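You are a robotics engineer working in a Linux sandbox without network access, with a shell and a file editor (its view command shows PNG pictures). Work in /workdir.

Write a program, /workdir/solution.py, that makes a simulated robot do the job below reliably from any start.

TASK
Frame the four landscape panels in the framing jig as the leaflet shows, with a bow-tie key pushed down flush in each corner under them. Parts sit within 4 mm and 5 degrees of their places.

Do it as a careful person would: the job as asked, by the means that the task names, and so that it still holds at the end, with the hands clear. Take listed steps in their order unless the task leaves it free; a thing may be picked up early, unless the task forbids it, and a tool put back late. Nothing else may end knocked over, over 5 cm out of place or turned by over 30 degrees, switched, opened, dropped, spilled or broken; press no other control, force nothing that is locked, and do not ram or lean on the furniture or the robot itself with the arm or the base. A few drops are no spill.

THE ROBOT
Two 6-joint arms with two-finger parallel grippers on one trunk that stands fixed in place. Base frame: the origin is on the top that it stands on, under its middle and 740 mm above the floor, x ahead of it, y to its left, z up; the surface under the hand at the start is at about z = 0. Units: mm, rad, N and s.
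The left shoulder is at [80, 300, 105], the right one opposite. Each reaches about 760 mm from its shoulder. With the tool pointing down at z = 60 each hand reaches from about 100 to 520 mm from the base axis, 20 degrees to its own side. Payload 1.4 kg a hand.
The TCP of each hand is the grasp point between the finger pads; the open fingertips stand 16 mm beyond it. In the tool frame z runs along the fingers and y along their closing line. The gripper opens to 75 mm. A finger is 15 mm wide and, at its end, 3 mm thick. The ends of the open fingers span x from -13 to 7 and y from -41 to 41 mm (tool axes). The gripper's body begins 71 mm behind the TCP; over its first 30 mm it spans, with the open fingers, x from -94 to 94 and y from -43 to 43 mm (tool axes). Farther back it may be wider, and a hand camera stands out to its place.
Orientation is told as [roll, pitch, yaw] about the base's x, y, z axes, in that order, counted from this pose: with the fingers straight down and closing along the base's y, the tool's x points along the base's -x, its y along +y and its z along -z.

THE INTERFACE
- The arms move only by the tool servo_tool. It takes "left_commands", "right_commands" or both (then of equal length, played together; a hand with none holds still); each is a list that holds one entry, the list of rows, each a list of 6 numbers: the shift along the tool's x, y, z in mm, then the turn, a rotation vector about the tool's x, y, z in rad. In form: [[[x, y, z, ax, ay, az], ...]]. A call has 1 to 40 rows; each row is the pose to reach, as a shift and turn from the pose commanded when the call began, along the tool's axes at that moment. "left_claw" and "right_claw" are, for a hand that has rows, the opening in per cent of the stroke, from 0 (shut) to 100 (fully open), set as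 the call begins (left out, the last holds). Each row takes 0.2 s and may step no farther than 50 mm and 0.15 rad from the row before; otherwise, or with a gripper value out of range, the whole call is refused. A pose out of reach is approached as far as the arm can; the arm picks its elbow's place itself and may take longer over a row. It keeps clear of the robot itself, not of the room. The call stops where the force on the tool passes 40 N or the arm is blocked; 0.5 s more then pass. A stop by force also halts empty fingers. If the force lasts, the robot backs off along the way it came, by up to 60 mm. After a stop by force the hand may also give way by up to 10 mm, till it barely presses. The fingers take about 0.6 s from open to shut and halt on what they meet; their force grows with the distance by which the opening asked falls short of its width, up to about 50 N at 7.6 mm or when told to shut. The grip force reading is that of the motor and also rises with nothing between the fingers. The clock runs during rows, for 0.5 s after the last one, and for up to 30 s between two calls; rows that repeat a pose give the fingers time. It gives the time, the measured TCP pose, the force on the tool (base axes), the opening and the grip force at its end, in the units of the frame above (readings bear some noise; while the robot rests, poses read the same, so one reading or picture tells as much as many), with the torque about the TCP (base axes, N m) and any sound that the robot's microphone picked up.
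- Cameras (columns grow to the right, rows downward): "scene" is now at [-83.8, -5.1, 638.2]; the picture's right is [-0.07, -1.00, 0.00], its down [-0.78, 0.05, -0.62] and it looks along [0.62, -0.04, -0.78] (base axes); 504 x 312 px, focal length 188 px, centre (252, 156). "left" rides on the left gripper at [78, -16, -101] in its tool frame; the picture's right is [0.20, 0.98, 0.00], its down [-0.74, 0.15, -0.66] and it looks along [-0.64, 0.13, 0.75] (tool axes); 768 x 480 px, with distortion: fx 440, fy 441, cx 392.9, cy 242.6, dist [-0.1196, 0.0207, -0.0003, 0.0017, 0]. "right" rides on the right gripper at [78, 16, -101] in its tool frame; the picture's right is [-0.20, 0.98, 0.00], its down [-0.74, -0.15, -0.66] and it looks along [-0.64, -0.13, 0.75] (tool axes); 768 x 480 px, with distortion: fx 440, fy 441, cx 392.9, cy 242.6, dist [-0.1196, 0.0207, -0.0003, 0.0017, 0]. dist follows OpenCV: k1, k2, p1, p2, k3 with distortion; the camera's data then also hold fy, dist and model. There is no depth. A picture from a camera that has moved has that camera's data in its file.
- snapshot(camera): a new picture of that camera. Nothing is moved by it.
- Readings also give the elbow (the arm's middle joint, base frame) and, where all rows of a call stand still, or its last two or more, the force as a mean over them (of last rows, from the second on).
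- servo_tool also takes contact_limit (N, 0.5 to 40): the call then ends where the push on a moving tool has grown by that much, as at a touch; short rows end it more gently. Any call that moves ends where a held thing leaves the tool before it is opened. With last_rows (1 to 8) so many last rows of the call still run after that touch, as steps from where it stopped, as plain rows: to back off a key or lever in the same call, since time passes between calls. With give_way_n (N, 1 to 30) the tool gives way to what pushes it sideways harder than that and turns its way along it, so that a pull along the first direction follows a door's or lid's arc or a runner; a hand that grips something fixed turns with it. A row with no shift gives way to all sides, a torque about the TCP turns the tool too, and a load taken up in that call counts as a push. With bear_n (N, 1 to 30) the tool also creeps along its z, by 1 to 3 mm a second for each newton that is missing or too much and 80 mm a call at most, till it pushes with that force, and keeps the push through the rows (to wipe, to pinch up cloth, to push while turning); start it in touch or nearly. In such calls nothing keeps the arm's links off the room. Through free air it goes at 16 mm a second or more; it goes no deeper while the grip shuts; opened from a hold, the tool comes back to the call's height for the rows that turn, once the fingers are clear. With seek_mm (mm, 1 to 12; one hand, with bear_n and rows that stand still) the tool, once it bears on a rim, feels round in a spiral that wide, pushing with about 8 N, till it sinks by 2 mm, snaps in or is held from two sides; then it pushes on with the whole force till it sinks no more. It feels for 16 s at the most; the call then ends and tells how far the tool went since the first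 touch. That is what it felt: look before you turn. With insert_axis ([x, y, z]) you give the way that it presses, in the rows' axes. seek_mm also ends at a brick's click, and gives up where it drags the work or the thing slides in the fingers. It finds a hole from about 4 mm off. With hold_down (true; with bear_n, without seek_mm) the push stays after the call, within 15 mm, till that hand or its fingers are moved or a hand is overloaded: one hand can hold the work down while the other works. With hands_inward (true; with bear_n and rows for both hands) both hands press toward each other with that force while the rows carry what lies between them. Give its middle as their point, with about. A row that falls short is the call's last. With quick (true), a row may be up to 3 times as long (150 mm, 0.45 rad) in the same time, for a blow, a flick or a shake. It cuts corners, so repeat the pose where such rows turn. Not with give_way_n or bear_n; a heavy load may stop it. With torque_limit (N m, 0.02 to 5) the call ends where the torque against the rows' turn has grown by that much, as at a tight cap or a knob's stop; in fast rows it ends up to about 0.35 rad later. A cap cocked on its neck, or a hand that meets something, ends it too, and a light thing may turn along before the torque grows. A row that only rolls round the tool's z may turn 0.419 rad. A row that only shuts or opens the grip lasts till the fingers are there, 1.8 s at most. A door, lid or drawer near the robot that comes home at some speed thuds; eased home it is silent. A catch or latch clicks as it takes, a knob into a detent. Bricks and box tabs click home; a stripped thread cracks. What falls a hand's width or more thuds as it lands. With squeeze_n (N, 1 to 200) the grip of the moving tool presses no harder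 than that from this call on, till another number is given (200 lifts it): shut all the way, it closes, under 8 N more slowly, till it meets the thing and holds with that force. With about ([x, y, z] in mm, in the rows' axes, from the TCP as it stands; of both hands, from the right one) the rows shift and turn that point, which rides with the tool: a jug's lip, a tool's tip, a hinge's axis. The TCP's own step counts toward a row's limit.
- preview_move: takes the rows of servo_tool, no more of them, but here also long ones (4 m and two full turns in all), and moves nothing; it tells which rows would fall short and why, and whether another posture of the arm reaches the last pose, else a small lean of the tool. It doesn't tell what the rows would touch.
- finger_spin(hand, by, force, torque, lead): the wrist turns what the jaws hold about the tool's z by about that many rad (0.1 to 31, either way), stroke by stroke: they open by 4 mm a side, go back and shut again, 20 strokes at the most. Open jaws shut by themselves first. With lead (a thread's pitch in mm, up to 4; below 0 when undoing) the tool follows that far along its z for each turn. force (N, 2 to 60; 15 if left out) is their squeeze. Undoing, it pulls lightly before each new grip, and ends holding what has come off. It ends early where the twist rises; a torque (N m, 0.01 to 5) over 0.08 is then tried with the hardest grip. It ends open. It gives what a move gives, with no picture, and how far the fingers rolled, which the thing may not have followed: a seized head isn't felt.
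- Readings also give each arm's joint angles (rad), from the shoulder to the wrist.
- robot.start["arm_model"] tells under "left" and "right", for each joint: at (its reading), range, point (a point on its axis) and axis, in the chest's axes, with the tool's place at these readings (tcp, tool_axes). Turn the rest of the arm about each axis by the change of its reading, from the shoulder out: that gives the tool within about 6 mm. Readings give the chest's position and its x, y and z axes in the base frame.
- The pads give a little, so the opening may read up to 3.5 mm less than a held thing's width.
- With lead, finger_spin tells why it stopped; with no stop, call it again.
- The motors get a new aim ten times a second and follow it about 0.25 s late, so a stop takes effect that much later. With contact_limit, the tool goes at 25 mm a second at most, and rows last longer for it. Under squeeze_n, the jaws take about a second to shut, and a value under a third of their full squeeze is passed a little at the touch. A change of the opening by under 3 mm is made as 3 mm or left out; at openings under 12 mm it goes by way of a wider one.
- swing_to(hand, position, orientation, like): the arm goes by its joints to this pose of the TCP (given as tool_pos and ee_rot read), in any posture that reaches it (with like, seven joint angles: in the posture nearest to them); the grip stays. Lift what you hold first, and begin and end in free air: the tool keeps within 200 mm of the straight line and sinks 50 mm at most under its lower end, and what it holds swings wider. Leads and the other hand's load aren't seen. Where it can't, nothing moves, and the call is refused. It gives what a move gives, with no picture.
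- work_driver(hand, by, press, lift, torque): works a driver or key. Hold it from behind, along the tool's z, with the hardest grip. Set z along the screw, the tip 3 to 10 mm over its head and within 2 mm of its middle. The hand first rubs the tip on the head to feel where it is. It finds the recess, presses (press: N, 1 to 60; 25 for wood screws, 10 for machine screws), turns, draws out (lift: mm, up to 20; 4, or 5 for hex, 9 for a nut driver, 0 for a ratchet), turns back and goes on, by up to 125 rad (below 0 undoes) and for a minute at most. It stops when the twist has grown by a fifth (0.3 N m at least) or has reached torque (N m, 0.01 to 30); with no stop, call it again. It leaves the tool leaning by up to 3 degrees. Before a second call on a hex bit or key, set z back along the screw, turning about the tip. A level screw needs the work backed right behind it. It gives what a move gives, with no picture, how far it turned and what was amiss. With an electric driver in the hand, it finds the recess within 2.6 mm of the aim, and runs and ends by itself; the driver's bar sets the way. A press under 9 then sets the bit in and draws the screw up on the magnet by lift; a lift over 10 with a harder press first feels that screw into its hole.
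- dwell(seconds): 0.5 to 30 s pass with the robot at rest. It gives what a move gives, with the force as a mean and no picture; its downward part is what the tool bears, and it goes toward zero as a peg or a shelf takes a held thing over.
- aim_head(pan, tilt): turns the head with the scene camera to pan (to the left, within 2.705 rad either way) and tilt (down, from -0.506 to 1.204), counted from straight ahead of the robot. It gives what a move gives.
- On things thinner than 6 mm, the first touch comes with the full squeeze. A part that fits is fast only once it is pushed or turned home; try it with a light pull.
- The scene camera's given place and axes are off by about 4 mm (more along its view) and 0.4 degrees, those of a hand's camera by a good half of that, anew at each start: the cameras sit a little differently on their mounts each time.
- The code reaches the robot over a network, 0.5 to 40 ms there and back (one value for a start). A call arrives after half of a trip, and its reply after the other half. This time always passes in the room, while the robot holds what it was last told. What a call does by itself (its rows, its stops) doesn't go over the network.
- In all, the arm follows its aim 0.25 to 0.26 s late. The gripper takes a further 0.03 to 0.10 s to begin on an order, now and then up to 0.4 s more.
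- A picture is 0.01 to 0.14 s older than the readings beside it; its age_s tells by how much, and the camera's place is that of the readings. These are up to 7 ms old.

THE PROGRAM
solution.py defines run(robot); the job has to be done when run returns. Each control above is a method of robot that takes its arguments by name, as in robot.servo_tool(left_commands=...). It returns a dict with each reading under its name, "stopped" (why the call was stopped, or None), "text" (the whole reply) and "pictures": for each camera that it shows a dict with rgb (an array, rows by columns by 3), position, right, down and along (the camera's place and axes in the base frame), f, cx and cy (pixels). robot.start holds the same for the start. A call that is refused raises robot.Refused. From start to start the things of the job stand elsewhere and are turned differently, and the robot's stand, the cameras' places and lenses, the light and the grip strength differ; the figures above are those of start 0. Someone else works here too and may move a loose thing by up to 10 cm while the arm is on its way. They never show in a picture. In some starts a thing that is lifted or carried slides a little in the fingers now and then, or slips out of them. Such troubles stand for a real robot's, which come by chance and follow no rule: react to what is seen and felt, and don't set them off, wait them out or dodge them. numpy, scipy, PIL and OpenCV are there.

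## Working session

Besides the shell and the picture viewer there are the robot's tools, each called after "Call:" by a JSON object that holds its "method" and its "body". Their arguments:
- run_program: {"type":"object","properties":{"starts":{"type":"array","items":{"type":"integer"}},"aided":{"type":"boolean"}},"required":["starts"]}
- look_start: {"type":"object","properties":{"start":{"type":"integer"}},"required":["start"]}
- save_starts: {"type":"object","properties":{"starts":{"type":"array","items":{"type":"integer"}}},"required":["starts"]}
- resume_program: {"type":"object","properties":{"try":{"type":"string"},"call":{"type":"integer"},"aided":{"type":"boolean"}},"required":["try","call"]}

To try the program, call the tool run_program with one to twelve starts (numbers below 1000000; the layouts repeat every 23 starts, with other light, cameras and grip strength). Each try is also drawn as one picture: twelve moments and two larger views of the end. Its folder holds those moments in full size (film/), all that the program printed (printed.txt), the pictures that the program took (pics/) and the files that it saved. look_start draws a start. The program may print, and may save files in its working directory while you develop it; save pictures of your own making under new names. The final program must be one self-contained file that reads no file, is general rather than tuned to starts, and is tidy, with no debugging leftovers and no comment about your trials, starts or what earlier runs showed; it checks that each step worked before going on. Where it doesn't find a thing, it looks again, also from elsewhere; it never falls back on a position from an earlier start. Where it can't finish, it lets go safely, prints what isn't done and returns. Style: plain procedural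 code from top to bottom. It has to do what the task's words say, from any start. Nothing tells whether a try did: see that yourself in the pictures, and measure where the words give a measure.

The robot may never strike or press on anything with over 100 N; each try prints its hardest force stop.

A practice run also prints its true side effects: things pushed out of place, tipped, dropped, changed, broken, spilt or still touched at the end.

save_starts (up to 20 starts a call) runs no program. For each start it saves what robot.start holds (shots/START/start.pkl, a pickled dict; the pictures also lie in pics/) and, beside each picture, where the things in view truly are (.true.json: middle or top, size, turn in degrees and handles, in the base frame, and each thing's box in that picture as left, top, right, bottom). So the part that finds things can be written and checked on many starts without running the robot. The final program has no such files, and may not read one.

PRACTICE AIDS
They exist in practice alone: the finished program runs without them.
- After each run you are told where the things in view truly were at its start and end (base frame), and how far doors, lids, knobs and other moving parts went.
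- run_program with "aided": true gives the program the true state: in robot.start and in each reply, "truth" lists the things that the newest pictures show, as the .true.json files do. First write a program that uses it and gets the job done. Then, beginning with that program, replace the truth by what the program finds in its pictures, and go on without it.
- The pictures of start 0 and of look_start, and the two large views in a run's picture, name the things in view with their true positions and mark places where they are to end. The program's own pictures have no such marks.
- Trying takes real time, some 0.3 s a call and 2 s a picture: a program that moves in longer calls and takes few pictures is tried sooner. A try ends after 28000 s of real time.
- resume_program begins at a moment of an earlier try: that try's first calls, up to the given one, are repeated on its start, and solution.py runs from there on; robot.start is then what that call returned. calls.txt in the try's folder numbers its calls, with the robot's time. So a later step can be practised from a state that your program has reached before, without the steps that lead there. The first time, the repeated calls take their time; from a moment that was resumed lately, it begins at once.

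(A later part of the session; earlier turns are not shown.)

```bash
cd /workdir && cat src/s4_move.py src/s5_plan.py
```

```text
# ---------------------------------------------------------------- motion

STICTION = np.radians([0.35, 0.7, 0.55, 0.45, 0.45, 0.4])
STIFFNESS = np.array([80e3, 80e3, 80e3, 10e3, 10e3, 10e3])
TREMBLE = np.radians([0.3, 0.8, -0.7, 0.4, 0.45, 0.4])
SHAKE = np.outer([1.8, -1.65, 1.5, -1.4, 1.3, -1.15, 1.0, -0.9, 0.8, 0], TREMBLE)
CLEAR_HEIGHT = 68.0
KEEP_OUT = planes_of([prism([(52 * np.cos(a), 52 * np.sin(a)) for a in np.arange(8) * np.pi / 4], 0, 700)]
                     + [box(55, 55, 0, 150) + arm_base(hand) for hand in SIDE]
                     + [box(40, 105, 0, 10) + arm_base(hand) for hand in SIDE])
LEAFLET_ZONE = planes_of([np.array([(x + z / 4, y, z) for x in (505, 700) for y in (-540, 0) for z in (0, 300)])])


def lose(hand):
    part, ARMS[hand]['held'] = ARMS[hand]['held'], None
    STATE['lost_at'] = tool_of(hand)[:3, 3]
    forget(part)
    raise Trouble('the %s part has slipped out of the hand' % part['kind'])


def play(robot, hand, rows, width=None, **options):
    """Sends rows of joint angles, split wherever a step would be too long."""
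    arm, poses = ARMS[hand], []
    last = joints_for(hand, arm['command'])
    last = arm['joints'] if last is None else last
    for row in rows:
        for count in range(1, 40):
            steps = [forward(hand, last + (row - last) * (i + 1) / count) for i in range(count)]
            sizes = abs(np.array([np.linalg.norm(change(a, b).reshape(2, 3), axis=1)
                                  for a, b in zip((poses[-1:] or [arm['command']]) + steps, steps)]))
            if (sizes < [46, 0.14]).all():
                break
        poses, last = poses + steps, row
    if width is not None:
        options[hand + '_claw'] = float(np.clip(width / 0.75, 0, 100))
    for first in range(0, len(poses), 40):
        steps = [inverse(arm['command']) @ step for step in poses[first:first + 40]]
        reply = robot.servo_tool(**{hand + '_commands': [[np.r_[step[:3, 3], turn_of(step)].tolist() for step in steps]]}, **options)
        note_reading(reply)
        arm['command'] = poses[first:first + 40][-1]
        if reply['stopped']:
            arm['command'] = read_pose(reply, hand)
            if 'left the tool' in reply['stopped'] and arm['held'] is not None:
                lose(hand)
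            raise Trouble('the %s arm was stopped: %s' % (hand, reply['stopped']))
    return reply


def glide(robot, hand, poses, width=None):
    """Follows the poses, leading each joint by its friction so that it arrives."""
    arm = ARMS[hand]
    joints = np.array([arm['joints']] + [motor_joints(hand, tool) for tool in poses])
    lead = STICTION * np.tanh(np.diff(joints, axis=0) / np.radians(0.08))
    return play(robot, hand, joints[1:] + lead + arm['lag'], width)


def straight(start, end, step=10.0):
    delta = change(start, end)
    count = int(max(np.linalg.norm(delta[:3]) / step, np.linalg.norm(delta[3:]) * 300 / step)) + 1
    return [moved(start, delta[:3] * i / count, delta[3:] * i / count) for i in range(1, count + 1)]


def slide(robot, hand, end, step=10.0, width=None):
    return glide(robot, hand, straight(tool_of(hand), end, step), width)


def tips_of(tool):
    return apply(tool, [0, 0, FINGER_TIP])


def settle(robot, hand, tool, within=1.0, tries=3):
    """Shakes the joints out of their friction at a pose in free air, and learns how far they sag there."""
    arm, target = ARMS[hand], motor_joints(hand, tool)
    approach = [motor_joints(hand, step) + arm['lag'] for step in straight(tool_of(hand), tool, 15)[:-1]]
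    for gain in (0.7, 0.5, 0.4, 0.4, 0.4)[:tries]:
        play(robot, hand, approach + list(target + arm['lag'] + SHAKE))
        approach = []
        arm['lag'] = np.clip(arm['lag'] + gain * (target - arm['joints']), -0.05, 0.05)
        if np.linalg.norm(tips_of(tool) - tips_of(tool_of(hand))) < within:
            break


def strain_for(hand, force):
    """How far the joints must be led for the fingertips to push with this force."""
    tool, points, axes = chain(hand, ARMS[hand]['joints'])
    return np.cross(axes, tips_of(tool) - points) @ force / STIFFNESS


def ease(robot, hand, poses, force=(0, 0, 0)):
    """Follows poses in touch with something, trembling so that neither the joints nor the parts stick."""
    rows = np.array([motor_joints(hand, tool) for tool in poses])
    lead = np.clip(np.diff(rows, axis=0, prepend=rows[:1]), -STICTION, STICTION)
    rows += ARMS[hand]['lag'] + strain_for(hand, np.array(force, float))
    tremble = np.outer(1.35 * (-1.0) ** np.arange(len(rows), 0, -1), TREMBLE)
    play(robot, hand, np.r_[rows + lead + tremble, rows[-1] + SHAKE[4:]])


def set_fingers(robot, hand, width):
    """Opens or shuts the fingers without moving the arm."""
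    for _ in range(2):
        reply = robot.servo_tool(**{hand + '_commands': [[[0.0] * 6] * 3], hand + '_claw': float(np.clip(width / 0.75, 0, 100))})
        note_reading(reply)
        if abs(ARMS[hand]['width'] - width) < 2 or ARMS[hand]['squeeze'] > 20:
            break


def raised(tool, height):
    return moved(tool, UP * height)


def hand_points(width):
    """Points all over the fingers and the underside of the gripper and its camera, in the tool frame."""
    z = np.array([FINGER_TIP, 12, 9, 6, 2, -2, -7, -13, -20, -30, -42, -55])[:, None]
    back = np.interp(-z, [-14, 12.7, 55], [-5.8, -29.4, -65.5])
    thick = np.interp(-z, [-14, 12.7, 55], [2.9, 7.6, 25])
    share = np.linspace(0, 1, 5)
    x = 6.3 + (back - 6.3) * share
    finger = [np.stack(np.broadcast_arrays(x, side * (width / 2 + y), z), -1).reshape(-1, 3)
              for side in (1, -1) for y in (0, thick + (3 - thick) * share)]
    body = [(x, y, -71 if x < 40 else -84) for x in np.linspace(-94, 94, 11) for y in np.linspace(-43, 43, 5)]
    return np.vstack(finger + [body])


def load_points(kind, grip):
    edges = SHAPES[kind]['edges']
    return apply(grip, np.vstack([np.linspace(a, b, int(np.linalg.norm(b - a) / 20) + 2) for a, b in edges]))


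def obstacles(*ignored):
    groups = [placed_planes(thing['shape'], thing['pose']) for thing in resting() if all(thing is not other for other in ignored)]
    return stack_planes(groups + [KEEP_OUT, np.array([[[0, 0, 1, 0.0]]])])


def clearance(planes, points):
    middle = points.mean(0)
    near = (planes[..., :3] @ middle + planes[..., 3]).max(1) < np.linalg.norm(points - middle, axis=1).max() + 30
    return gap_to(planes[near], points).min() if near.any() else 30.0


def hover_over(hand, tool, load=None):
    """The pose above this one at which the hand and its load clear everything, leaning out if the reach is short."""
    points = hand_points(40) if load is None else np.r_[hand_points(40), load]
    outward = tool[:3, 3] - arm_base(hand)
    axis = np.cross(outward, UP) / np.hypot(*outward[:2])
    for lean in (0, 0.1, 0.2, 0.3):
        leaning = moved(tool, twist=axis * lean, about=apply(tool, [0, 0, FINGER_TIP]))
        hover = raised(leaning, max(CLEAR_HEIGHT - apply(leaning, points)[:, 2].min(), 0))
        if reserve(hand, hover) > 0.05:
            return hover
    return None


def sweep(hand, start, end, tuck, rise):
    """Poses around the arm's base from one pose to another, the wrist drawn in and lifted on the way."""
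    ends = []
    for tool in (start, end):
        wrist = wrist_of(tool) - arm_base(hand)
        azimuth = np.arctan2(wrist[1], wrist[0])
        yaw = azimuth + wrap(yaw_of(tool[:3, :3] @ DOWNWARD) - azimuth)
        ends.append(np.r_[np.hypot(*wrist[:2]), azimuth, yaw, tool[2, 3], turn_of(turn(-UP * yaw) @ tool[:3, :3] @ DOWNWARD)])
    first, last = ends
    stops = [first, last]
    if tuck or rise:
        stops[1:1] = [np.r_[min(stop[0], tuck or 999), stop[1:3], stop[3] + rise, stop[4:]] for stop in ends]
    poses = []
    for a, b in zip(stops, stops[1:]):
        count = int(max(abs(b - a) / [40, 40 / (max(a[0], b[0]) + 70), 0.14, 40, 0.12, 0.12, 0.12])) + 1
        for radius, azimuth, yaw, z, *lean in np.linspace(a, b, count + 1)[1:] if abs(b - a).max() > 1e-6 else []:
            tool = pose(rotation=turn(UP * yaw) @ turn(lean) @ DOWNWARD)
            wrist = arm_base(hand) + [radius * np.cos(azimuth), radius * np.sin(azimuth), 0]
            poses.append(pose(np.r_[(wrist - wrist_of(tool))[:2], z], tool[:3, :3]))
    return poses or [end]


def load_of(hand):
    held = ARMS[hand]['held']
    return None if held is None else load_points(held['kind'], held['grip'])


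def rise(robot, hand):
    """Lifts the hand straight up until it and its load clear everything."""
    tool, load = tool_of(hand), load_of(hand)
    hover = hover_over(hand, tool, load)
    if hover is None:
        hover = next((step for step in (raised(tool, z) for z in (50, 35, 20, 10)) if reserve(hand, step) > 0), tool)
    if distance(tool, hover) > 8:
        slide(robot, hand, hover, 14)


def travel(robot, hand, goal, width=None):
    """Takes the hand to a pose above everything, by the first way that is free."""
    arm = ARMS[hand]
    for other in SIDE:
        if other != hand and not ARMS[other]['parked'] and goal[0, 3] > 100:
            park(robot, other)
    rise(robot, hand)
    arm['local'], arm['parked'] = np.eye(4), False
    load, planes, best = load_of(hand), stack_planes([obstacles(), LEAFLET_ZONE]), None
    points = hand_points(75)[::3] if load is None else np.r_[hand_points(40)[::3], load]
    for tuck, lift in ((0, 0), (0, 20), (330, 20), (270, 25), (220, 25), (270, 60), (200, 70)):
        poses = sweep(hand, tool_of(hand), goal, tuck, lift)
        if min(reserve(hand, tool) for tool in poses) > 0.015:
            room = min([clearance(planes, apply(tool, points)) for tool in poses[1:-2]] + [18])
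            if best is None or room > best[0] + 2:
                best = room, poses
            if room >= 18:
                break
    if best is None:
        raise Trouble('there is no way for the %s arm' % hand)
    glide(robot, hand, best[1], width)


def park(robot, hand):
    """Swings the arm out to its side, clear of the work and of the head camera's view."""
    azimuth = 1.8 * SIDE[hand]
    travel(robot, hand, tool_pose(arm_base(hand) + [330 * np.cos(azimuth), 330 * np.sin(azimuth), 135], azimuth), 75)
    ARMS[hand]['parked'] = True


def vantage(hand, point, farthest=340):
    """A tool pose from which the hand's camera looks down on a point, as steeply as the reach allows."""
    point, points = np.r_[point[:2], 10], hand_points(75)
    offset = point - arm_base(hand)
    for far, pitch in itertools.product(range(farthest, 150, -30), np.arange(0.7, -0.45, -0.1)):
        tool = tool_pose([0, 0, 0], np.arctan2(offset[1], offset[0]), pitch)
        camera = tool @ camera_mount(hand)
        tool = moved(tool, point - apply(camera, [0, -0.1 * far, far]))
        if (reserve(hand, tool) > 0.07 and apply(tool, points)[:, 2].min() > CLEAR_HEIGHT - 8
                and (wrist_of(tool) - arm_base(hand))[:2] @ offset[:2] > 120 * np.hypot(*offset[:2])
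                and clearance(np.r_[KEEP_OUT], apply(tool, points)) > 15):
            return tool
    return None

# ---------------------------------------------------------------- choosing grips

KEY_HOLD, KEY_RELEASE, KEY_LEAN = 6.5, 8.0, 0.2
KEY_ALIASES = [moved(np.eye(4), twist=np.pi * axis, about=KEY_TOP / 2 * UP) for axis in np.r_[np.zeros((1, 3)), np.eye(3)]]


def grip_at(point, yaw, pitch):
    """The part's pose in the tool frame when the fingertips are at this point of it."""
    return inverse(tool_pose(point, yaw, pitch) @ pose([0, 0, -FINGER_TIP]))


def grips_for(kind, relay):
    """The ways to hold a part, each with its span between the pads and a cost.

    A key that is only moved aside may also be held by its sides, or so askew that it is let go leaning and rights itself."""
    options = []
    for flip, pitch in itertools.product((0, np.pi), (0.15, 0.0, -0.15, -0.3, -0.45, -0.6)):
        cost = abs(pitch + 0.18) * 2
        if kind in RAIL_HALF:
            options += [dict(grip=grip_at([along, WALL / 2 - 24, RAIL_TOP - 12], flip, pitch), span=WALL, cost=cost + abs(along) / 25)
                        for along in (0, 18, -18, 36, -36)]
        elif kind == 'key':
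            height = KEY_TOP - KEY_HOLD + 6 * abs(np.sin(pitch))
            options += [dict(grip=grip_at([0, aside, height], flip + np.pi / 2, pitch), span=24, cost=cost / 2 + abs(aside) / 5)
                        for aside in (0, 2.5, -2.5)]
        else:
            options += [dict(grip=grip_at([0, along, PANEL_TOP - 11], flip + np.pi / 2, pitch), span=50, cost=cost + abs(along) / 25)
                        for along in (0, 18, -18, 36, -36)]
    if kind == 'key' and relay:
        for (yaw, span), pitch in itertools.product(((np.pi / 2, 24), (0, 14)), np.arange(-1.1, 1.2, 0.22)):
            lean = turn(turn(UP * yaw) @ [0, np.clip(pitch, -0.5, 0.5) - pitch, 0])
            askew = moved(np.eye(4), twist=turn_of(lean), about=KEY_TOP / 2 * UP)
            options.append(dict(grip=grip_at([0, 0, KEY_TOP / 2], yaw, pitch), span=span, cost=1 + abs(pitch) + (span < 20),
                                askew=raised(askew, -apply(askew, SHAPES['key']['corners'])[:, 2].min())))
    return options


def access(hand, kind, frame, option, planes, picking):
    """The cost of having the hand on a part at this pose and the opening that fits there, or None."""
    tool = frame @ inverse(option['grip'])
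    margin = reserve(hand, tool)
    if margin < 0.1 or tool[2, 2] > -0.75:
        return None
    hover = hover_over(hand, tool, option.setdefault('load', load_points(kind, option['grip'])))
    if hover is None:
        return None
    lean = np.linalg.norm(change(tool, hover)[3:])
    if lean > 0.05 and kind in RAIL_HALF:
        return None
    cost = 3 * lean + 8 * max(0.25 - min(margin, reserve(hand, hover)), 0)
    for spare in (18, 12, 7) if picking else (7,):
        points = apply(tool, hand_points(option['span'] + spare))
        room = min(clearance(planes, points), clearance(planes, points + 15 * UP))
        if room > (1.5 if picking else -0.5):
            return cost + picking * (18 - spare) / 8 + 2 * (clearance(LEAFLET_ZONE, points) < 5), option['span'] + spare
    return None


def ways_at(part, frame, picking, among):
    """Those of these hands and grips that can take the part from this pose, or leave it there."""
    planes, kind, ways = obstacles(part), part['kind'], []
    for (hand, option), alias in itertools.product(among, KEY_ALIASES if picking and kind == 'key' else [np.eye(4)]):
        result = access(hand, kind, frame @ (alias if picking else option.get('askew', alias)), option, planes, picking)
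        if result is not None and kind == 'key' and not picking and frame[2, 3] > PLATE_TOP + 5:
            entry = frame @ pose([0, 0, -KEY_RELEASE]) @ key_entry(KEY_TOP - 1, 0, KEY_LEAN)
            result = access(hand, kind, entry, option, planes, False) and result
        if result is not None:
            ways.append(dict(hand=hand, option=option, alias=alias, cost=result[0] + option['cost'] / 2, opening=result[1]))
    return sorted(ways, key=lambda way: way['cost'])


def all_ways(part, frame, picking, relay=False):
    return ways_at(part, frame, picking, list(itertools.product(SIDE, grips_for(part['kind'], relay))))


def carry_between(part, ways, frame, picking):
    """The cheapest of these ways that also works at another pose."""
    best = None
    for way in ways:
        if best is None or way['cost'] < best['cost']:
            for other in ways_at(part, frame, picking, [(way['hand'], way['option'])]):
                if best is None or way['cost'] + other['cost'] < best['cost']:
                    best = dict(way, cost=way['cost'] + other['cost'])
    return best


def free_places(part):
    """Poses on the table or a board at which the part would lie flat and apart, those between the arms first."""
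    planes = stack_planes([placed_planes(thing['shape'], thing['pose']) for thing in resting()
                           if thing is not part and thing['kind'] != 'board'] + [KEEP_OUT, LEAFLET_ZONE])
    outline = load_points(part['kind'], np.eye(4))
    outline = outline[outline[:, 2] < 1]
    wider = np.vstack([outline + shift for shift in ((7, 7, 0), (7, -7, 0), (-7, 7, 0), (-7, -7, 0))])
    spots = [(x, y) for x in range(110, 420, 25) for y in range(-550, 400, 25)]
    for x, y in sorted(spots, key=lambda spot: max(np.hypot(*(spot - arm_base(hand)[:2])) for hand in SIDE)):
        for yaw in np.arange(0, 2 * np.pi, np.pi / 8):
            floor = floor_at(apply(level(x, y, 0, yaw), wider))
            frame = level(x, y, floor[0], yaw)
            if np.ptp(floor) < 1 and clearance(planes, apply(frame, outline) + 3 * UP) > 14:
                yield frame


def plan_direct(part, takes, goal):
    way = carry_between(part, takes, goal, False)
    return way and dict(way, part=part, goal=goal, final=True)


def plan_relay(part, goals):
    """A move to a free place from which a new grip, or the other hand, can take the part to a goal."""
    takes = all_ways(part, part['pose'], True, True)
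    leaves = sorted([way for goal in goals for way in all_ways(part, goal, False)], key=lambda way: way['cost'])
    plans = []
    for frame in free_places(part) if takes and leaves else []:
        second = carry_between(part, leaves, frame, True)
        first = second and carry_between(part, takes, frame, False)
        if first:
            plans.append(dict(first, part=part, goal=frame, final=False, cost=first['cost'] + second['cost'] + 3))
        if len(plans) >= 25:
            break
    return min(plans, key=lambda plan: plan['cost'], default=None)


def plan_move(parts, goals):
    """The next move of the cheapest way to share these parts out among these goals."""
    table = [[plan_direct(part, takes, goal) for goal in goals] for part in parts for takes in [all_ways(part, part['pose'], True)]]
    shares = [[row[i] for row, i in zip(table, order)] for order in itertools.permutations(range(len(goals)), len(parts))]
    best = min(shares, key=lambda share: sum(min(plan['cost'], 8) if plan else 8 for plan in share))
    plans = [plan for plan in best if plan]
    if not plans or min(plan['cost'] for plan in plans) > 6:
        plans += [plan for plan in (plan_relay(part, goals) for part in parts) if plan]
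    return min(plans, key=lambda plan: plan['cost'], default=None)


# ---------------------------------------------------------------- where the parts belong

def jig():
    return resting('jig')[0]


def places_for(kind):
    """Poses in the jig's frame. Rails lie out against their stops; a key has its corner toward its -y."""
    if kind in RAIL_HALF:
        out = (98 if kind == 'long' else 143) - 23
        yaws = (0, np.pi) if kind == 'long' else (np.pi / 2, -np.pi / 2)
        return [level(0, 0, PLATE_TOP, yaw) @ pose([0, -out, 0]) for yaw in yaws]
    if kind == 'key':
        inset = NOTCH_AT / 2 ** 0.5 - 0.5
        return [level(sx * (143 - inset), sy * (98 - inset), PLATE_TOP + LEDGE_TOP - KEY_TOP, np.arctan2(sx, -sy))
                for sx, sy in itertools.product((1, -1), repeat=2)]
    far = 0 if np.cos(yaw_of(jig()['pose']) + np.pi / 2 - 0.5) > 0 else np.pi
    return [level(0, 0, 0, far) @ level((PANEL_ORDER.index(kind) - 1.5) * PANEL_PITCH, 0, PLATE_TOP + LEDGE_TOP)]


def key_entry(height, inward, lean):
    """A key's pose over its seat, leaning on the lower edge of its outer side."""
    return pose([0, inward - 7, height], turn([lean, 0, 0])) @ pose([0, 7, 0])


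def offset_of(frame, place):
    """The shift and twist of a pose from a place in the jig, in the axes of that place."""
    return change(np.eye(4), inverse(jig()['pose'] @ place) @ frame)
```

```bash
cd /workdir && cat src/s6_find.py src/s7_hands.py
```

```text
# ---------------------------------------------------------------- finding the parts

COUNTS = dict(jig=1, yellow=1, blue=1, green=1, orange=1, long=2, short=2, board=2, key=4)
LEAST_MERIT = dict(jig=0.15, board=0.12, key=0.3)
LOOKOUTS = [('left', (310, -150)), ('left', (330, 60)), ('left', (330, 260)), ('left', (200, 270)), ('left', (180, 60)),
            ('right', (310, -150)), ('right', (130, -90)), ('right', (330, -420)), ('right', (330, -570)), ('right', (120, -540))]


def missing(kind):
    return COUNTS[kind] - sum(thing['kind'] == kind for thing in THINGS)


def search(view, kind, farthest):
    """Level poses anywhere in the work area at which the picture has the colours of this kind of part."""
    shape = SHAPES[kind]
    size = np.ptp(shape['corners'], axis=0).max()
    step = np.clip(size / 22, 4, 12)
    nodes = np.array([(x, y, 0.0) for x in np.arange(*WORK_AREA[:2], step) for y in np.arange(*WORK_AREA[2:], step)])
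    nodes = nodes[np.linalg.norm(nodes - view['pose'][:3, 3], axis=1) < farthest]
    if kind not in SUPPORTS:
        nodes[:, 2] = floor_at(nodes) if resting('board') else BOARD_TOP
    tiles = (nodes[:, 0] // 200 * 50 + nodes[:, 1] // 200).astype(int)
    period = np.pi if kind in SUPPORTS + ('key',) else 2 * np.pi
    spacing = period / np.ceil(period / min(0.8, 3 * step / size))
    probes, found = np.linspace(0, len(shape['inside']) - 1, 16).astype(int), []
    for yaw in np.arange(0, period - 1e-6, spacing):
        cells = cell_of(view, project(view, (apply(level(0, 0, 0, yaw), shape['inside'][probes]) + nodes[:, None]).astype(np.float32))[0])
        alike = np.stack([likeness(view, shape['colours'][tint])[cells[:, i]] for i, tint in enumerate(shape['inside_tint'][probes])], 1)
        seen = view['open'].ravel()[cells]
        likely = (alike * seen).sum(1) / (seen.sum(1) + 3) > 0.27
        for tile in np.unique(tiles[likely]):
            shifts = nodes[likely & (tiles == tile)]
            middle = shifts.mean(0)
            match, share = colour_match(view, shape, level(*middle, yaw), shifts - middle)
            merit = match * np.sqrt(np.minimum(share + 0.3, 1))
            found += [(merit[i], level(*shifts[i], yaw)) for i in np.argsort(-merit)[:40 if kind == 'key' else 2]]
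    tried = []
    for merit, frame in sorted(found, key=lambda entry: -entry[0]):
        if len(tried) < 9 and merit > 0.1 and not any(
                distance(frame, other) < max(size / 5, 20) and (kind == 'key' or abs(wrap(yaw_of(frame) - yaw_of(other))) < 0.6) for other in tried):
            tried.append(frame)
    return [scan(view, shape, frame, 1.5 * step, spacing) for frame in tried]


def leaning(kind, frame, rotation):
    """The part turned about its middle, with its lowest corner on the floor there."""
    corners = SHAPES[kind]['corners']
    middle = apply(frame, [0, 0, corners[:, 2].max() / 2])
    frame = moved(frame, twist=turn_of(frame[:3, :3] @ rotation @ frame[:3, :3].T), about=middle)
    corners = apply(frame, corners)
    return raised(frame, (floor_at(corners) - corners[:, 2]).min(initial=99, where=corners[:, 2] < corners[:, 2].min() + 1))


def examine(view, kind, frame, closely):
    """The part as it best fits the picture about this pose; seen closely, it may also lean or lie on its side."""
    shape, trials = SHAPES[kind], [(0, frame)]
    if closely and kind == 'key':
        trials = [(lean, leaning(kind, frame, turn(UP * yaw) @ turn(twist)))
                  for lean, twist, turns in ((0, [0, 0, 0], 12), (0, [np.pi / 2, 0, 0], 12), (1, [0.7, 0, 0], 24), (1, [0, 0.7, 0], 24))
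                  for yaw in np.arange(turns) * np.pi / 12]
    elif closely and kind in RAIL_HALF:
        trials += [(1, leaning(kind, frame, turn(twist))) for twist in ([0.3, 0, 0], [-0.3, 0, 0], [0.15, 0, 0], [-0.15, 0, 0], [0, 0.07, 0], [0, -0.07, 0])]
    shifts, ranked, results = grid(4, 2), [], []
    for lean, trial in trials:
        match = colour_match(view, shape, trial, shifts)[0]
        ranked.append((match.max() - 0.03 * lean, lean, moved(trial, shifts[match.argmax()])))
    for _, lean, trial in sorted(ranked, key=lambda entry: -entry[0])[:8]:
        size = np.ptp(shape['corners'], axis=0)
        give = np.r_[4, 4, 0.5 + 2 * lean, [(0.003, 3 / size[1])[lean]] * 2, max(4 / size.max(), 0.04)]
        thing = dict(kind=kind, shape=shape, pose=trial)
        fit_alone(view, thing, give, reaches=(6, 4, 3, 3, 2, 2) if closely else (3, 2, 2, 1.5))
        match, share = (value[0] for value in colour_match(view, shape, thing['pose'], np.zeros((1, 3))))
        fit = 1.7 * thing['agreement'] ** 1.5 if kind == 'key' else 0.4 + thing['agreement']
        results.append((match * np.sqrt(min(share + 0.3, 1)) * fit * (1 - 0.1 * lean), share, thing['pose']))
    return max(results, key=lambda entry: entry[0])


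def upright(kind, frame):
    """A key is alike either way up; this is the pose with its top upward."""
    if kind == 'key' and frame[2, 2] < 0:
        return frame @ pose([0, 0, KEY_TOP], turn([np.pi, 0, 0]))
    return frame


def candidates(view, kinds, closely):
    """Kinds and poses worth examining. What looks like one kind of rail may be the other, or lie the other way round."""
    found = sorted(((kind,) + entry for kind in kinds for entry in search(view, kind, 480 if closely else 2000)), key=lambda entry: -entry[2])
    if kinds[0] not in RAIL_HALF:
        return found[:4 if closely and kinds[0] != 'key' else 7]
    seeds, chosen = [], []
    for kind, frame, match in found:
        if match > 0.35 and len(seeds) < 5 and all(distance(frame, seed) > 65 for seed in seeds):
            seeds.append(frame)
            variants = [(other,) + scan(view, SHAPES[other], frame @ level(along, 0, 0, flip), 24, 0.08)
                        for other, flip in itertools.product(kinds, (0, np.pi))
                        for along in {end * (RAIL_HALF[kind] - RAIL_HALF[other]) for end in (1, -1)}]
            chosen += sorted(variants, key=lambda entry: -entry[2])[:3]
    return chosen


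def adopt(view, kinds, closely):
    """Adds the parts of these kinds that the picture shows and that are not known yet."""
    found = [(kind,) + examine(view, kind, frame, closely) for kind, frame, _ in candidates(view, kinds, closely)]
    for kind, merit, share, frame in sorted(found, key=lambda entry: -entry[1]):
        body = apply(frame, SHAPES[kind]['inside'])
        overlap = max([(gap_to(placed_planes(other['shape'], other['pose']), body) < 2).mean() for other in resting()
                       if (other['kind'] == 'board') == (kind == 'board')] + [0])
        if merit < LEAST_MERIT.get(kind, 0.5) or overlap > 0.25 or share < (0.6 if closely else 0.2):
            continue
        if not missing(kind):
            weakest = min(resting(kind), key=lambda other: other['merit'])
            if kind != 'key' or weakest['placed'] or weakest['merit'] > merit - 0.05:
                continue
            forget(weakest)
        tilt = 0.0005 if kind in SUPPORTS else 0.2 if kind == 'key' and tilt_of(frame) > 0.1 else 0.04
        spread, height = 7 if closely else 15, 0.05 if kind in SUPPORTS else 2.5
        thing = add_thing(kind, upright(kind, frame), [spread, spread, height, tilt, tilt, 0.1 if kind == 'key' else 0.04])
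        thing.update(merit=merit, seen=closely)
        if kind != 'board':
            cover(view, solids_of(thing), 1)


def take_stock(view, closely):
    """Adds whatever the picture shows of the parts that are not known."""
    view = dict(view)
    for thing in resting():
        if thing['kind'] != 'board':
            cover(view, solids_of(thing)[thing['kind'] == 'jig' and not missing('board'):], 1)
    for kinds in [('jig',)] + [(kind,) for kind in PANEL_ORDER] + [tuple(RAIL_HALF), ('board',), ('key',)]:
        doubtful = kinds[0] == 'key' and any(key['merit'] < 0.45 for key in resting('key'))
        if (doubtful or any(map(missing, kinds))) and (kinds[0] not in SUPPORTS if closely else kinds[0] != 'key'):
            adopt(view, kinds, closely)


def survey(robot, pan=-0.17, tilt=1.02):
    """Finds the larger parts with the head camera."""
    for hand in SIDE:
        if not ARMS[hand]['parked']:
            park(robot, hand)
    note_reading(robot.aim_head(pan=pan, tilt=tilt))
    take_stock(scene_view(robot.snapshot(camera='scene')['pictures']['scene']), False)


def review(view):
    """Forgets the parts that should show in this picture and do not, and finds those that are not known."""
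    for thing in resting():
        near = np.linalg.norm(middle_of(thing) - view['pose'][:3, 3]) < 400
        if thing['kind'] not in SUPPORTS and not thing['seen'] and not thing['placed'] and near and match_of(view, thing)[1] > 0.7:
            forget(thing)
    take_stock(view, True)


def inspect(robot, hand, point):
    tool = vantage(hand, point)
    if tool is not None:
        travel(robot, hand, tool, 75)
        review(look(robot, hand))


# ---------------------------------------------------------------- picking up and putting down

def held_pose(hand):
    return tool_of(hand) @ ARMS[hand]['held']['grip']


def tool_for(hand, frame):
    return frame @ inverse(ARMS[hand]['held']['grip'])


def hover_for(hand, tool):
    hover = hover_over(hand, tool, load_of(hand))
    if hover is None:
        raise Trouble('the %s hand cannot get over its aim' % hand)
    return hover


def approach(robot, plan):
    """Brings the open hand over the part and looks at it. Tells whether it lies as the plan supposed."""
    hand, part, grip = plan['hand'], plan['part'], plan['option']['grip']
    before = part['pose'] = part['pose'] @ plan['alias']
    travel(robot, hand, hover_for(hand, before @ inverse(grip)), max(plan['opening'], 50))
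    view = look(robot, hand, part)
    if not part['seen']:
        forget(part)
        review(view)
        STATE['lost_at'] = before[:3, 3]
        return False
    x, y, z = part['pose'][:3, 3]
    floor = floor_at(np.array([[x, y, z]]))[0]
    if part['kind'] == 'key' and tilt_of(part['pose']) < 0.15 and abs(z - floor) < 4:
        put(part, level(x, y, floor, yaw_of(part['pose'])), [2, 2, 0.1, 0.002, 0.002, 0.04])
    shift = change(before, part['pose'])
    return np.linalg.norm(shift[:3]) < 15 and np.linalg.norm(shift[3:]) < 0.2


def close_on(robot, hand, part, option):
    """Shuts the fingers on a part that has just been seen between them."""
    arm, tips = ARMS[hand], np.array([0, 0, FINGER_TIP])
    opening, error = arm['width'], inverse(tool_of(hand)) @ part['pose'] @ inverse(option['grip'])
    set_fingers(robot, hand, 0)
    if not option['span'] - 5 < arm['width'] < option['span'] + 1.5:
        set_fingers(robot, hand, opening)
        loosen(part, [4, 4, 1, 0.03, 0.03, 0.1])
        raise Trouble('the grip on the %s part missed' % part['kind'])
    part['grip'] = moved(option['grip'], (apply(error, tips) - tips) * [1, 0, 1], turn_of(error) * [0, 1, 0], tips)
    arm['held'], part['span'], part['placed'] = part, option['span'], False


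def pick(robot, plan):
    hand, part, option = plan['hand'], plan['part'], plan['option']
    undo = inverse(option['grip'])
    rise_by = apply(part['pose'], part['shape']['corners'])[:, 2].max() - tips_of(part['pose'] @ undo)[2] + 11
    slide(robot, hand, raised(part['pose'] @ undo, rise_by + 3), 15, plan['opening'])
    for _ in range(3):
        settle(robot, hand, raised(part['pose'] @ undo, rise_by), 1.2, 2)
        look(robot, hand, part)
        if not part['seen']:
            raise Trouble('the %s part cannot be seen from close by' % part['kind'])
        if distance(tool_of(hand), raised(part['pose'] @ undo, rise_by)) < 2.2:
            break
    slide(robot, hand, part['pose'] @ undo, 7)
    if part['kind'] == 'key':
        settle(robot, hand, part['pose'] @ undo, 0.7, 2)
    look(robot, hand, part)
    close_on(robot, hand, part, option)
    rise(robot, hand)
    check_hold(robot, hand)


def check_hold(robot, hand):
    if ARMS[hand]['width'] < 3:
        lose(hand)
    return look(robot, hand)


def release(robot, hand, spare=7):
    arm = ARMS[hand]
    part = arm['held']
    put(part, held_pose(hand), [1.5, 1.5, 1, 0.02, 0.02, 0.02])
    set_fingers(robot, hand, part['span'] + spare)
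    arm['held'] = None
    return part


def set_down(robot, hand, goal, askew=np.eye(4)):
    """Leaves the held part on the table or a board."""
    travel(robot, hand, hover_for(hand, tool_for(hand, goal @ askew)))
    check_hold(robot, hand)
    settle(robot, hand, tool_for(hand, raised(goal @ askew, 10)), 2, 2)
    slide(robot, hand, tool_for(hand, raised(goal @ askew, -1.0)), 5)
    part = release(robot, hand, 9)
    put(part, goal, [4, 4, 1, 0.03, 0.03, 0.08])
    rise(robot, hand)
    review(look(robot, hand, part))


def line_up_over(robot, hand, aim, within):
    """Brings the held part to the pose that aim() gives, to within these distances along its x and y."""
    for _ in range(5):
        settle(robot, hand, tool_for(hand, aim()), min(within))
        check_hold(robot, hand)
        miss = abs(change(np.eye(4), inverse(aim()) @ held_pose(hand)))
        if (miss[:2] < within).all() and miss[2] < 2.5 and miss[5] < 0.015:
            break


def put_aside(robot, hand):
    """Leaves the held part at a free place, or else where it came from."""
    part = ARMS[hand]['held']
    way = [(hand, dict(grip=part['grip'], span=part['span'], cost=0))]
    places = sorted(free_places(part), key=lambda frame: distance(frame, held_pose(hand)))
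    set_down(robot, hand, next((frame for frame in places if ways_at(part, frame, False, way)), part['pose']))


def recover(robot):
    """After a mishap: both hands up and empty, with nothing dropped from a height."""
    for hand, arm in ARMS.items():
        for attempt in range(3):
            try:
                if arm['held'] is not None and attempt == 2:
                    slide(robot, hand, raised(tool_of(hand), PLATE_TOP - held_pose(hand)[2, 3]), 5)
                    release(robot, hand)
                rise(robot, hand)
                if arm['held'] is not None:
                    check_hold(robot, hand)
                    put_aside(robot, hand)
                break
            except Trouble as trouble:
                print(trouble)
```

```bash
cd /workdir && cat src/s8_task.py src/dbg.py; cat dev/e22.py
```

```text
# ---------------------------------------------------------------- the three kinds of joint

def seat_rail(robot, hand, place, option):
    """Lowers the rail between the blocks, sets it against its stops and centres it along them."""
    kind = ARMS[hand]['held']['kind']

    def at(inward, height):
        return jig()['pose'] @ place @ pose([0, inward, height])

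    def path(*stops):
        tools = [tool_of(hand)] + [tool_for(hand, at(*stop[:2])) for stop in stops]
        return [tool for a, b, stop in zip(tools, tools[1:], stops) for tool in straight(a, b, stop[2])]
    if kind == 'long':
        line_up_over(robot, hand, lambda: at(2.5, 22), (1.1, 1.3))
        glide(robot, hand, path((2.5, 3, 6)))
    else:
        line_up_over(robot, hand, lambda: at(-2.5, 44), (0.9, 1.1))
        glide(robot, hand, path((-2.5, 16, 7)))
        ease(robot, hand, path((-0.3, 14, 1.5), (0, 3, 2.5)))
    check_hold(robot, hand)
    if offset_of(held_pose(hand), place)[2] > 7:
        raise Trouble('the %s rail does not go down between the blocks' % kind)
    for _ in range(4):
        ease(robot, hand, path((-1, 1.5, 1.5)), -0.8 * at(0, 0)[:3, 1])
        ease(robot, hand, path((-1, -1.5, 1.5)), -0.8 * at(0, 0)[:3, 1])
        rail = release(robot, hand, 20)
        look(robot, hand, rail)
        miss = offset_of(rail['pose'], place)
        if not rail['seen'] or abs(miss[0]) < 0.5 and abs(miss[1]) + 100 * abs(miss[5]) < 1.0:
            break
        close_on(robot, hand, rail, option)
    if ARMS[hand]['held'] is not None:
        release(robot, hand, 20)
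    return rail


def seat_of(place):
    """Where the two notches of a corner meet, going by the rails as they were last seen."""
    nominal, halves = jig()['pose'] @ place, []
    for rail in resting(*RAIL_HALF):
        inset = NOTCH_AT / 2 ** 0.5
        ends = apply(rail['pose'], [(end * (RAIL_HALF[rail['kind']] - inset), inset - 24, LEDGE_TOP - KEY_TOP) for end in (1, -1)])
        halves += [end for end in ends if np.linalg.norm(end - nominal[:3, 3]) < 8]
    return pose(np.mean(halves, axis=0), nominal[:3, :3]) if len(halves) == 2 else nominal


def insert_key(robot, hand, place):
    """Dips the key's outer edge into the notches, slides it to their side, rights it and lowers it as far as the fingers go."""
    key = ARMS[hand]['held']

    def path(*stops):
        steps = [step for a, b in zip(stops, stops[1:]) for step in np.linspace(a, b, 7)[1:]]
        return [tool_for(hand, seat_of(place) @ key_entry(*step)) for step in steps]

    def height():
        return (inverse(seat_of(place)) @ held_pose(hand))[2, 3]
    over, dipped = (KEY_TOP + 5, 5, KEY_LEAN), (KEY_TOP - 2, 5, KEY_LEAN)
    aside, righted = (KEY_TOP - 3, -3, KEY_LEAN), (KEY_TOP - 4, -1.5, 0)
    for _ in range(3):
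        line_up_over(robot, hand, lambda: seat_of(place) @ key_entry(*over), (0.7, 2.0))
        ease(robot, hand, path(over, dipped))
        ease(robot, hand, path(dipped, aside, righted), -0.7 * UP)
        for force in (2, 4, 8):
            ease(robot, hand, [tool_for(hand, raised(seat_of(place), max(height() - 2.5, KEY_HOLD)))] * 2, -force * UP)
            check_hold(robot, hand)
            if height() < KEY_HOLD + 2.5:
                return release(robot, hand, 6)
        ray = key['grip'][:3, 3] - ARMS[hand]['mount'][:3, 3]
        key['grip'] = moved(key['grip'], ray * (KEY_TOP - height()) / (tool_of(hand)[2, :3] @ ray))
        slide(robot, hand, raised(tool_of(hand), 8), 4)
    raise Trouble('the key does not go into its notches')


def seat_key(robot, hand, place, option):
    """Puts the key in, then pushes on its top with the fingertips until they are level with the ledge."""
    key = insert_key(robot, hand, place)
    put(key, seat_of(place), [0.2, 0.2, 0.2, 0.005, 0.005, 0.005])

    def above():
        tips = apply(tool_of(hand), [(x, 0, FINGER_TIP - 0.7) for x in (-5.8, 6.1)])
        return np.average(tips, axis=0, weights=np.exp(tips[0, 2] - tips[:, 2])) - apply(seat_of(place), KEY_TOP * UP)
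    flush = moved(tool_of(hand), -above())
    slide(robot, hand, raised(flush, 11), 4)
    set_fingers(robot, hand, 13)
    for force in (0, 0, 0, 3, 8, 14, 20, 26):
        ease(robot, hand, [raised(flush, max(above()[2] - 4, 0))] * 2, -force * UP)
        if force:
            look(robot, hand)
            if above()[2] < 1.3:
                return key
    forget(key)
    STATE['lost_at'] = key['pose'][:3, 3]
    raise Trouble('the key does not go down flush')


def seat_panel(robot, hand, place, option):
    """Lowers the panel onto the pointed pegs, which centre it."""
    def at(height):
        return jig()['pose'] @ place @ pose([0, 0, height])
    for _ in range(3):
        line_up_over(robot, hand, lambda: at(20), (1.0, 1.0))
        ease(robot, hand, straight(tool_of(hand), tool_for(hand, at(-2.5)), 3))
        check_hold(robot, hand)
        if offset_of(held_pose(hand), place)[2] < 3:
            return release(robot, hand, 7)
        slide(robot, hand, raised(tool_of(hand), 12), 4)
    raise Trouble('the panel does not go down on its pegs')


# ---------------------------------------------------------------- the job

def find(robot, kind):
    """Looks for a part where it was last, then with the head camera, then all over the table."""
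    def found():
        return any(not part['placed'] for part in resting(kind))
    point = STATE.pop('lost_at', None)
    if point is not None:
        hand = min(SIDE, key=lambda hand: np.linalg.norm(point - arm_base(hand)))
        inspect(robot, hand, point)
    if not found() and kind != 'key':
        survey(robot)
    for hand, spot in LOOKOUTS:
        if not found():
            inspect(robot, hand, spot)
    if not found():
        raise Trouble('no %s part can be found' % kind)


def advance(robot, kind):
    """Makes one move of a part of this kind. Tells whether that has seated it."""
    if all(part['placed'] for part in resting(kind)):
        find(robot, kind)
    taken = [part['place'] for part in resting(kind) if part['placed']]
    places = [place for place in places_for(kind) if all(distance(place, other) > 20 for other in taken)]
    goals = [raised(jig()['pose'] @ place, KEY_RELEASE if kind == 'key' else 0) for place in places]
    loose = [part for part in resting(kind) if not part['placed']]
    plan = plan_move(loose, goals)
    if plan is None:
        STATE['lost_at'] = loose[0]['pose'][:3, 3]
        for part in loose:
            forget(part)
        raise Trouble('there is no way to move the %s part as it seems to lie' % kind)
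    hand = plan['hand']
    if not approach(robot, plan):
        return False
    pick(robot, plan)
    if not plan['final']:
        set_down(robot, hand, plan['goal'], plan['option'].get('askew', np.eye(4)))
        return False
    place = min(places, key=lambda place: distance(jig()['pose'] @ place, plan['goal']))
    travel(robot, hand, hover_for(hand, tool_for(hand, plan['goal'])))
    check_hold(robot, hand)
    part = (seat_rail if kind in RAIL_HALF else seat_key if kind == 'key' else seat_panel)(robot, hand, place, plan['option'])
    part['placed'], part['place'] = True, place
    rise(robot, hand)
    set_fingers(robot, hand, 75)
    look(robot, hand, part)
    return True


def bring(robot, kind):
    """Seats one part of this kind, trying anew after whatever goes wrong."""
    for _ in range(10):
        try:
            if advance(robot, kind):
                return
        except Trouble as trouble:
            print(trouble)
            recover(robot)
    raise Trouble('a %s part could not be placed' % kind)


def run(robot):
    begin(robot)
    for hand in SIDE:
        park(robot, hand)
        calibrate_mount(robot, hand)
    survey(robot)
    for hand, spot in LOOKOUTS:
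        inspect(robot, hand, spot)
    for kind in ('long', 'long', 'short', 'short') + ('key',) * 4 + PANEL_ORDER:
        bring(robot, kind)
    for hand in SIDE:
        park(robot, hand)

# ================================================================ practice hooks
import pickle, time, copy, traceback
np.set_printoptions(precision=2, suppress=True, linewidth=220)
DBG = dict(n=0, t=0.0, truth=None, log=[], lines=[], t0=time.time())
KIND = {'framing': 'jig', 'long': 'long', 'short': 'short', 'bow-tie': 'key', 'moulding': 'board', 'picture': 'board',
        'green': 'green', 'yellow': 'yellow', 'orange': 'orange', 'blue': 'blue'}


def say(*a):
    DBG['lines'].append('%6.1f ' % DBG['t'] + ' '.join(str(x) for x in a))
    if DBG.get('live'):
        open('dbg.txt', 'a').write(DBG['lines'][-1] + '\n')


def six(d):
    return '[' + ' '.join('%.1f' % v for v in np.asarray(d) * [1, 1, 1, 57.3, 57.3, 57.3]) + ']'


def rel(a, b):
    d = inverse(a) @ b
    return six(np.r_[d[:3, 3], turn_of(d)])


def freeze():
    things = [{k: v for k, v in t.items() if k != 'shape'} for t in THINGS]
    arms = {h: {k: (v if k != 'held' else None if v is None else [t is v for t in THINGS].index(True)) for k, v in a.items()} for h, a in ARMS.items()}
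    return copy.deepcopy((things, arms, STATE))


def thaw(state):
    things, arms, st = copy.deepcopy(state)
    THINGS[:] = [dict(t, shape=SHAPES[t['kind']]) for t in things]
    for h, a in arms.items():
        ARMS[h] = dict(a, held=None if a['held'] is None else THINGS[a['held']])
    STATE.clear(); STATE.update(st)


def overlay(view, things, scale=1, colours=None):
    im = np.array(Image.fromarray(view['image'].clip(0, 255).astype(np.uint8)).resize((view['image'].shape[1] * scale, view['image'].shape[0] * scale), Image.BICUBIC))
    v = dict(view, open=np.ones_like(view['open']))
    v['open'][[0, -1]] = False; v['open'][:, [0, -1]] = False
    for i, t in enumerate(things):
        p, _ = edge_points(v if t.get('inhand') else view, apply(t['pose'], t['shape']['edges']), stack_planes([placed_planes(u['shape'], u['pose']) for u in things]), 0.8)
        u = ((project(view, p)[0] + .5) * scale).astype(int)
        im[u[:, 1].clip(0, im.shape[0] - 1), u[:, 0].clip(0, im.shape[1] - 1)] = (0, 255, 255) if t.get('inhand') else (255, 0, 255) if t.get('seen', True) else (255, 255, 0)
    return im


class Spy:
    def __init__(self, robot):
        self.robot, self.start, self.Refused = robot, robot.start, robot.Refused
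        self.calls = 0

    def __getattr__(self, name):
        def call(**kw):
            if name == 'snapshot':
                before = freeze()
            r = getattr(self.robot, name)(**kw)
            self.calls += 1
            DBG['t'] = r.get('t', DBG['t'])
            if name == 'snapshot':
                DBG['truth'] = r.get('truth')
                DBG['n'] = self.calls
                pic = r['pictures'][kw['camera']]
                DBG['log'].append(dict(n=self.calls, camera=kw['camera'], state=before, pic={k: v for k, v in pic.items() if k != 'rgb'}, truth=r.get('truth')))
            elif r.get('stopped'):
                say('STOP', r['stopped'])
            DBG['reply'] = r if name != 'snapshot' else DBG.get('reply')
            return r
        return call


def wrap_fn(name, after):
    inner = globals()[name]

    def outer(*a, **k):
        r = inner(*a, **k)
        after(r, *a, **k)
        return r
    globals()[name] = outer


def nearest_place(t):
    places = places_for(t['kind'])
    return min(((jig()['pose'] @ p if t['kind'] != 'key' else seat_of(p)) @ f for p in places for f in ([np.eye(4)] if t['kind'] != 'key' else [np.eye(4), level(0, 0, 0, np.pi)])), key=lambda p: distance(p, t['pose']) + abs(wrap(yaw_of(p) - yaw_of(t['pose']))))


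def true_text(t):
    tr = DBG['truth'] or []
    for u in tr:
        if u['name'] == 'framing jig':
            DBG['jig'] = level(*u['centre'][:2], 0, np.radians(u['yaw']))
    same = [u for u in tr if KIND.get(u['name'].split()[0]) == t['kind']]
    if not same or 'jig' not in DBG:
        return ''
    u = min(same, key=lambda u: np.linalg.norm(np.array(u['centre']) - middle_of(t)))
    J = DBG['jig'] if abs(wrap(yaw_of(DBG['jig']) - yaw_of(jig()['pose']))) < 1 else DBG['jig'] @ level(0, 0, 0, np.pi)
    P = min((J @ p for p in places_for(t['kind'])), key=lambda p: np.linalg.norm(p[:3, 3] - u['centre']))
    d = apply(inverse(P), u['centre']) - [0, 0, u['size'][2] / 2]
    return ' TRUE[%.1f %.1f %.1f t%d y%.0f]' % (*d, u['tilt'], np.degrees(wrap(2 * (np.radians(u['yaw']) - yaw_of(P)))) / 2)


def after_look(view, robot, hand, *wanted):
    arm = ARMS[hand]
    things = resting()
    txt = ' '.join('%s%.2f' % (t['kind'][:2], t['agreement']) for t in things if t.get('seen'))
    tool = tool_of(hand)
    loc = change(inverse(arm['local']) @ tool, tool)
    if arm['held'] is not None:
        t = dict(arm['held'], pose=held_pose(hand), inhand=True)
        things = things + [t]
        txt += ' | held %.2f' % t.get('agreement', -1)
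        if distance(nearest_place(t), t['pose']) < 70:
            txt += ' off' + rel(nearest_place(t), t['pose'])
    for t in ([things[-1]] if arm['held'] is not None else wanted):
        if distance(nearest_place(t), t['pose']) < 30:
            txt += true_text(t)
    for t in wanted:
        if distance(nearest_place(t), t['pose']) < 12:
            txt += ' | off' + rel(nearest_place(t), t['pose'])
    say('look', DBG['n'], hand[0], 'loc' + six(loc), txt)
    Image.fromarray(overlay(view, things)[::-1, ::-1]).save('dbg_%03d.jpg' % DBG['n'], quality=90)


def after_survey(r, robot, *a):
    say('survey', DBG['n'], ' '.join('%s(%.0f,%.0f,%.0f)' % (t['kind'][:2], *t['pose'][:2, 3], np.degrees(yaw_of(t['pose']))) for t in THINGS))


def after_plan(p, *a):
    if p:
        g = inverse(p['option']['grip'])
        say('PLAN', p['part']['kind'], p['part']['pose'][:2, 3].round(), p['hand'], 'final' if p['final'] else 'relay', p['goal'][:2, 3].round(), 'pitch %.0f' % np.degrees(np.arccos(-g[2, 2])), 'cost %.1f' % p['cost'], 'open', p['opening'])


def after_pick(r, robot, plan):
    say('picked', 'w', ARMS[plan['hand']]['width'], 'grip err', six(change(inverse(plan['option']['grip']), inverse(plan['part']['grip']))))


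def after_ease(r, robot, hand, poses, force=None):
    t = ARMS[hand]['held']
    if t is not None:
        t = dict(t, pose=held_pose(hand))
        say('   ease', rel(nearest_place(t), t['pose']), 'aim', rel(nearest_place(t), poses[-1] @ t['grip']), 'F', np.array(DBG['reply'][hand + '_force']))
    else:
        say('   ease', six(change(poses[-1] @ pose([0, 0, 15]), tool_of(hand) @ pose([0, 0, 15]))), 'F', np.array(DBG['reply'][hand + '_force']))


def checkpoint(r, robot, kind):
    say('DONE', kind, 'call', robot.calls)
    pickle.dump(freeze(), open('state_%d.pkl' % robot.calls, 'wb'))


def say_print(*a, real=print):
    say('PRINT', *a)
    if a and str(a[0]).startswith(('sim', 'Not', 'The')):
        real(*a)


wrap_fn('ease', after_ease)
wrap_fn('bring', checkpoint)
wrap_fn('look', after_look)
wrap_fn('survey', after_survey)
wrap_fn('plan_move', after_plan)
wrap_fn('pick', after_pick)
wrap_fn('calibrate_mount', lambda r, robot, hand: say('mount', hand, r, six(change(camera_mount(hand), ARMS[hand]['mount']))))
real_run = run


def run(robot):
    import faulthandler
    faulthandler.dump_traceback_later(globals().get('WATCHDOG', 1500), exit=True, file=open('hang.txt', 'w'))
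    spy = Spy(robot)
    globals()['print'] = say_print
    DBG['live'] = True
    try:
        (globals().get('experiment') or real_run)(spy)
    except Exception:
        say(' | '.join(l.strip() for l in traceback.format_exc().splitlines() if not l.strip().startswith(('~','^','Trace')))[-420:].replace('File "solution.py", ',''))
        print('The run crashed', DBG['lines'][-1])
    for h, a in ARMS.items():
        say(h, 'errors', np.degrees(a['errors'][:6]), a['errors'][6:])
    DBG['live'] = False
    pickle.dump(dict(log=DBG['log'], final=freeze()), open('log.pkl', 'wb'))
    open('dbg.txt', 'w').write('\n'.join(DBG['lines']) + '\n')
    faulthandler.cancel_dump_traceback_later()
    print('sim %.0f s, real %.0f s, calls %d' % (DBG['t'], time.time() - DBG['t0'], spy.calls))

WATCHDOG = 900
def experiment(robot):
    thaw([e for e in pickle.load(open('/workdir/runs/021_start28/log.pkl', 'rb'))['log'] if e['n'] == 93][0]['state'])
    hand = 'left'
    check_hold(robot, hand)
    place = min(places_for('key'), key=lambda place: distance(jig()['pose'] @ place, held_pose(hand)))

    def at(along, *entry):
        return tool_for(hand, seat_of(place) @ pose([along, 0, 0]) @ key_entry(*entry))
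    def path(rows, *stops):
        return [at(*step) for a, b in zip(stops, stops[1:]) for step in np.linspace(a, b, rows + 1)[1:]]
    def height():
        return (inverse(seat_of(place)) @ held_pose(hand))[2, 3]
    for trial in range(15):
        variant = trial % 3
        L = (0.2, 0.2, 0.09)[variant]
        over = (0, KEY_TOP + 4, 4, L)
        settle(robot, hand, at(*over), 1.5, 1)
        check_hold(robot, hand)
        H = KEY_TOP - 10 * L
        ease(robot, hand, path(3, over, *[(x, H, d, L) for x, d in ((0, 4), (1.5, 3), (-1.5, 2), (1, 0.5), (0, -1))]), -1.2 * UP)
        if variant == 0:
            ease(robot, hand, path(12, (0, H - 0.5, -1.5, L), (0, H - 2, -1, 0)), -2 * UP)
        elif variant == 1:
            ease(robot, hand, path(6, (0, H - 0.5, -1.5, L), (0, H - 2, -1, 0)), -3 * UP)
        else:
            ease(robot, hand, path(6, (0, H - 0.5, -1.5, L), (0, H - 2, -1, 0)), -2 * UP)
        say('RESULT', variant, '%.1f' % height())
        ease(robot, hand, path(5, (0, height(), 0, 0), (0, KEY_TOP + 5, 0, 0)))
```

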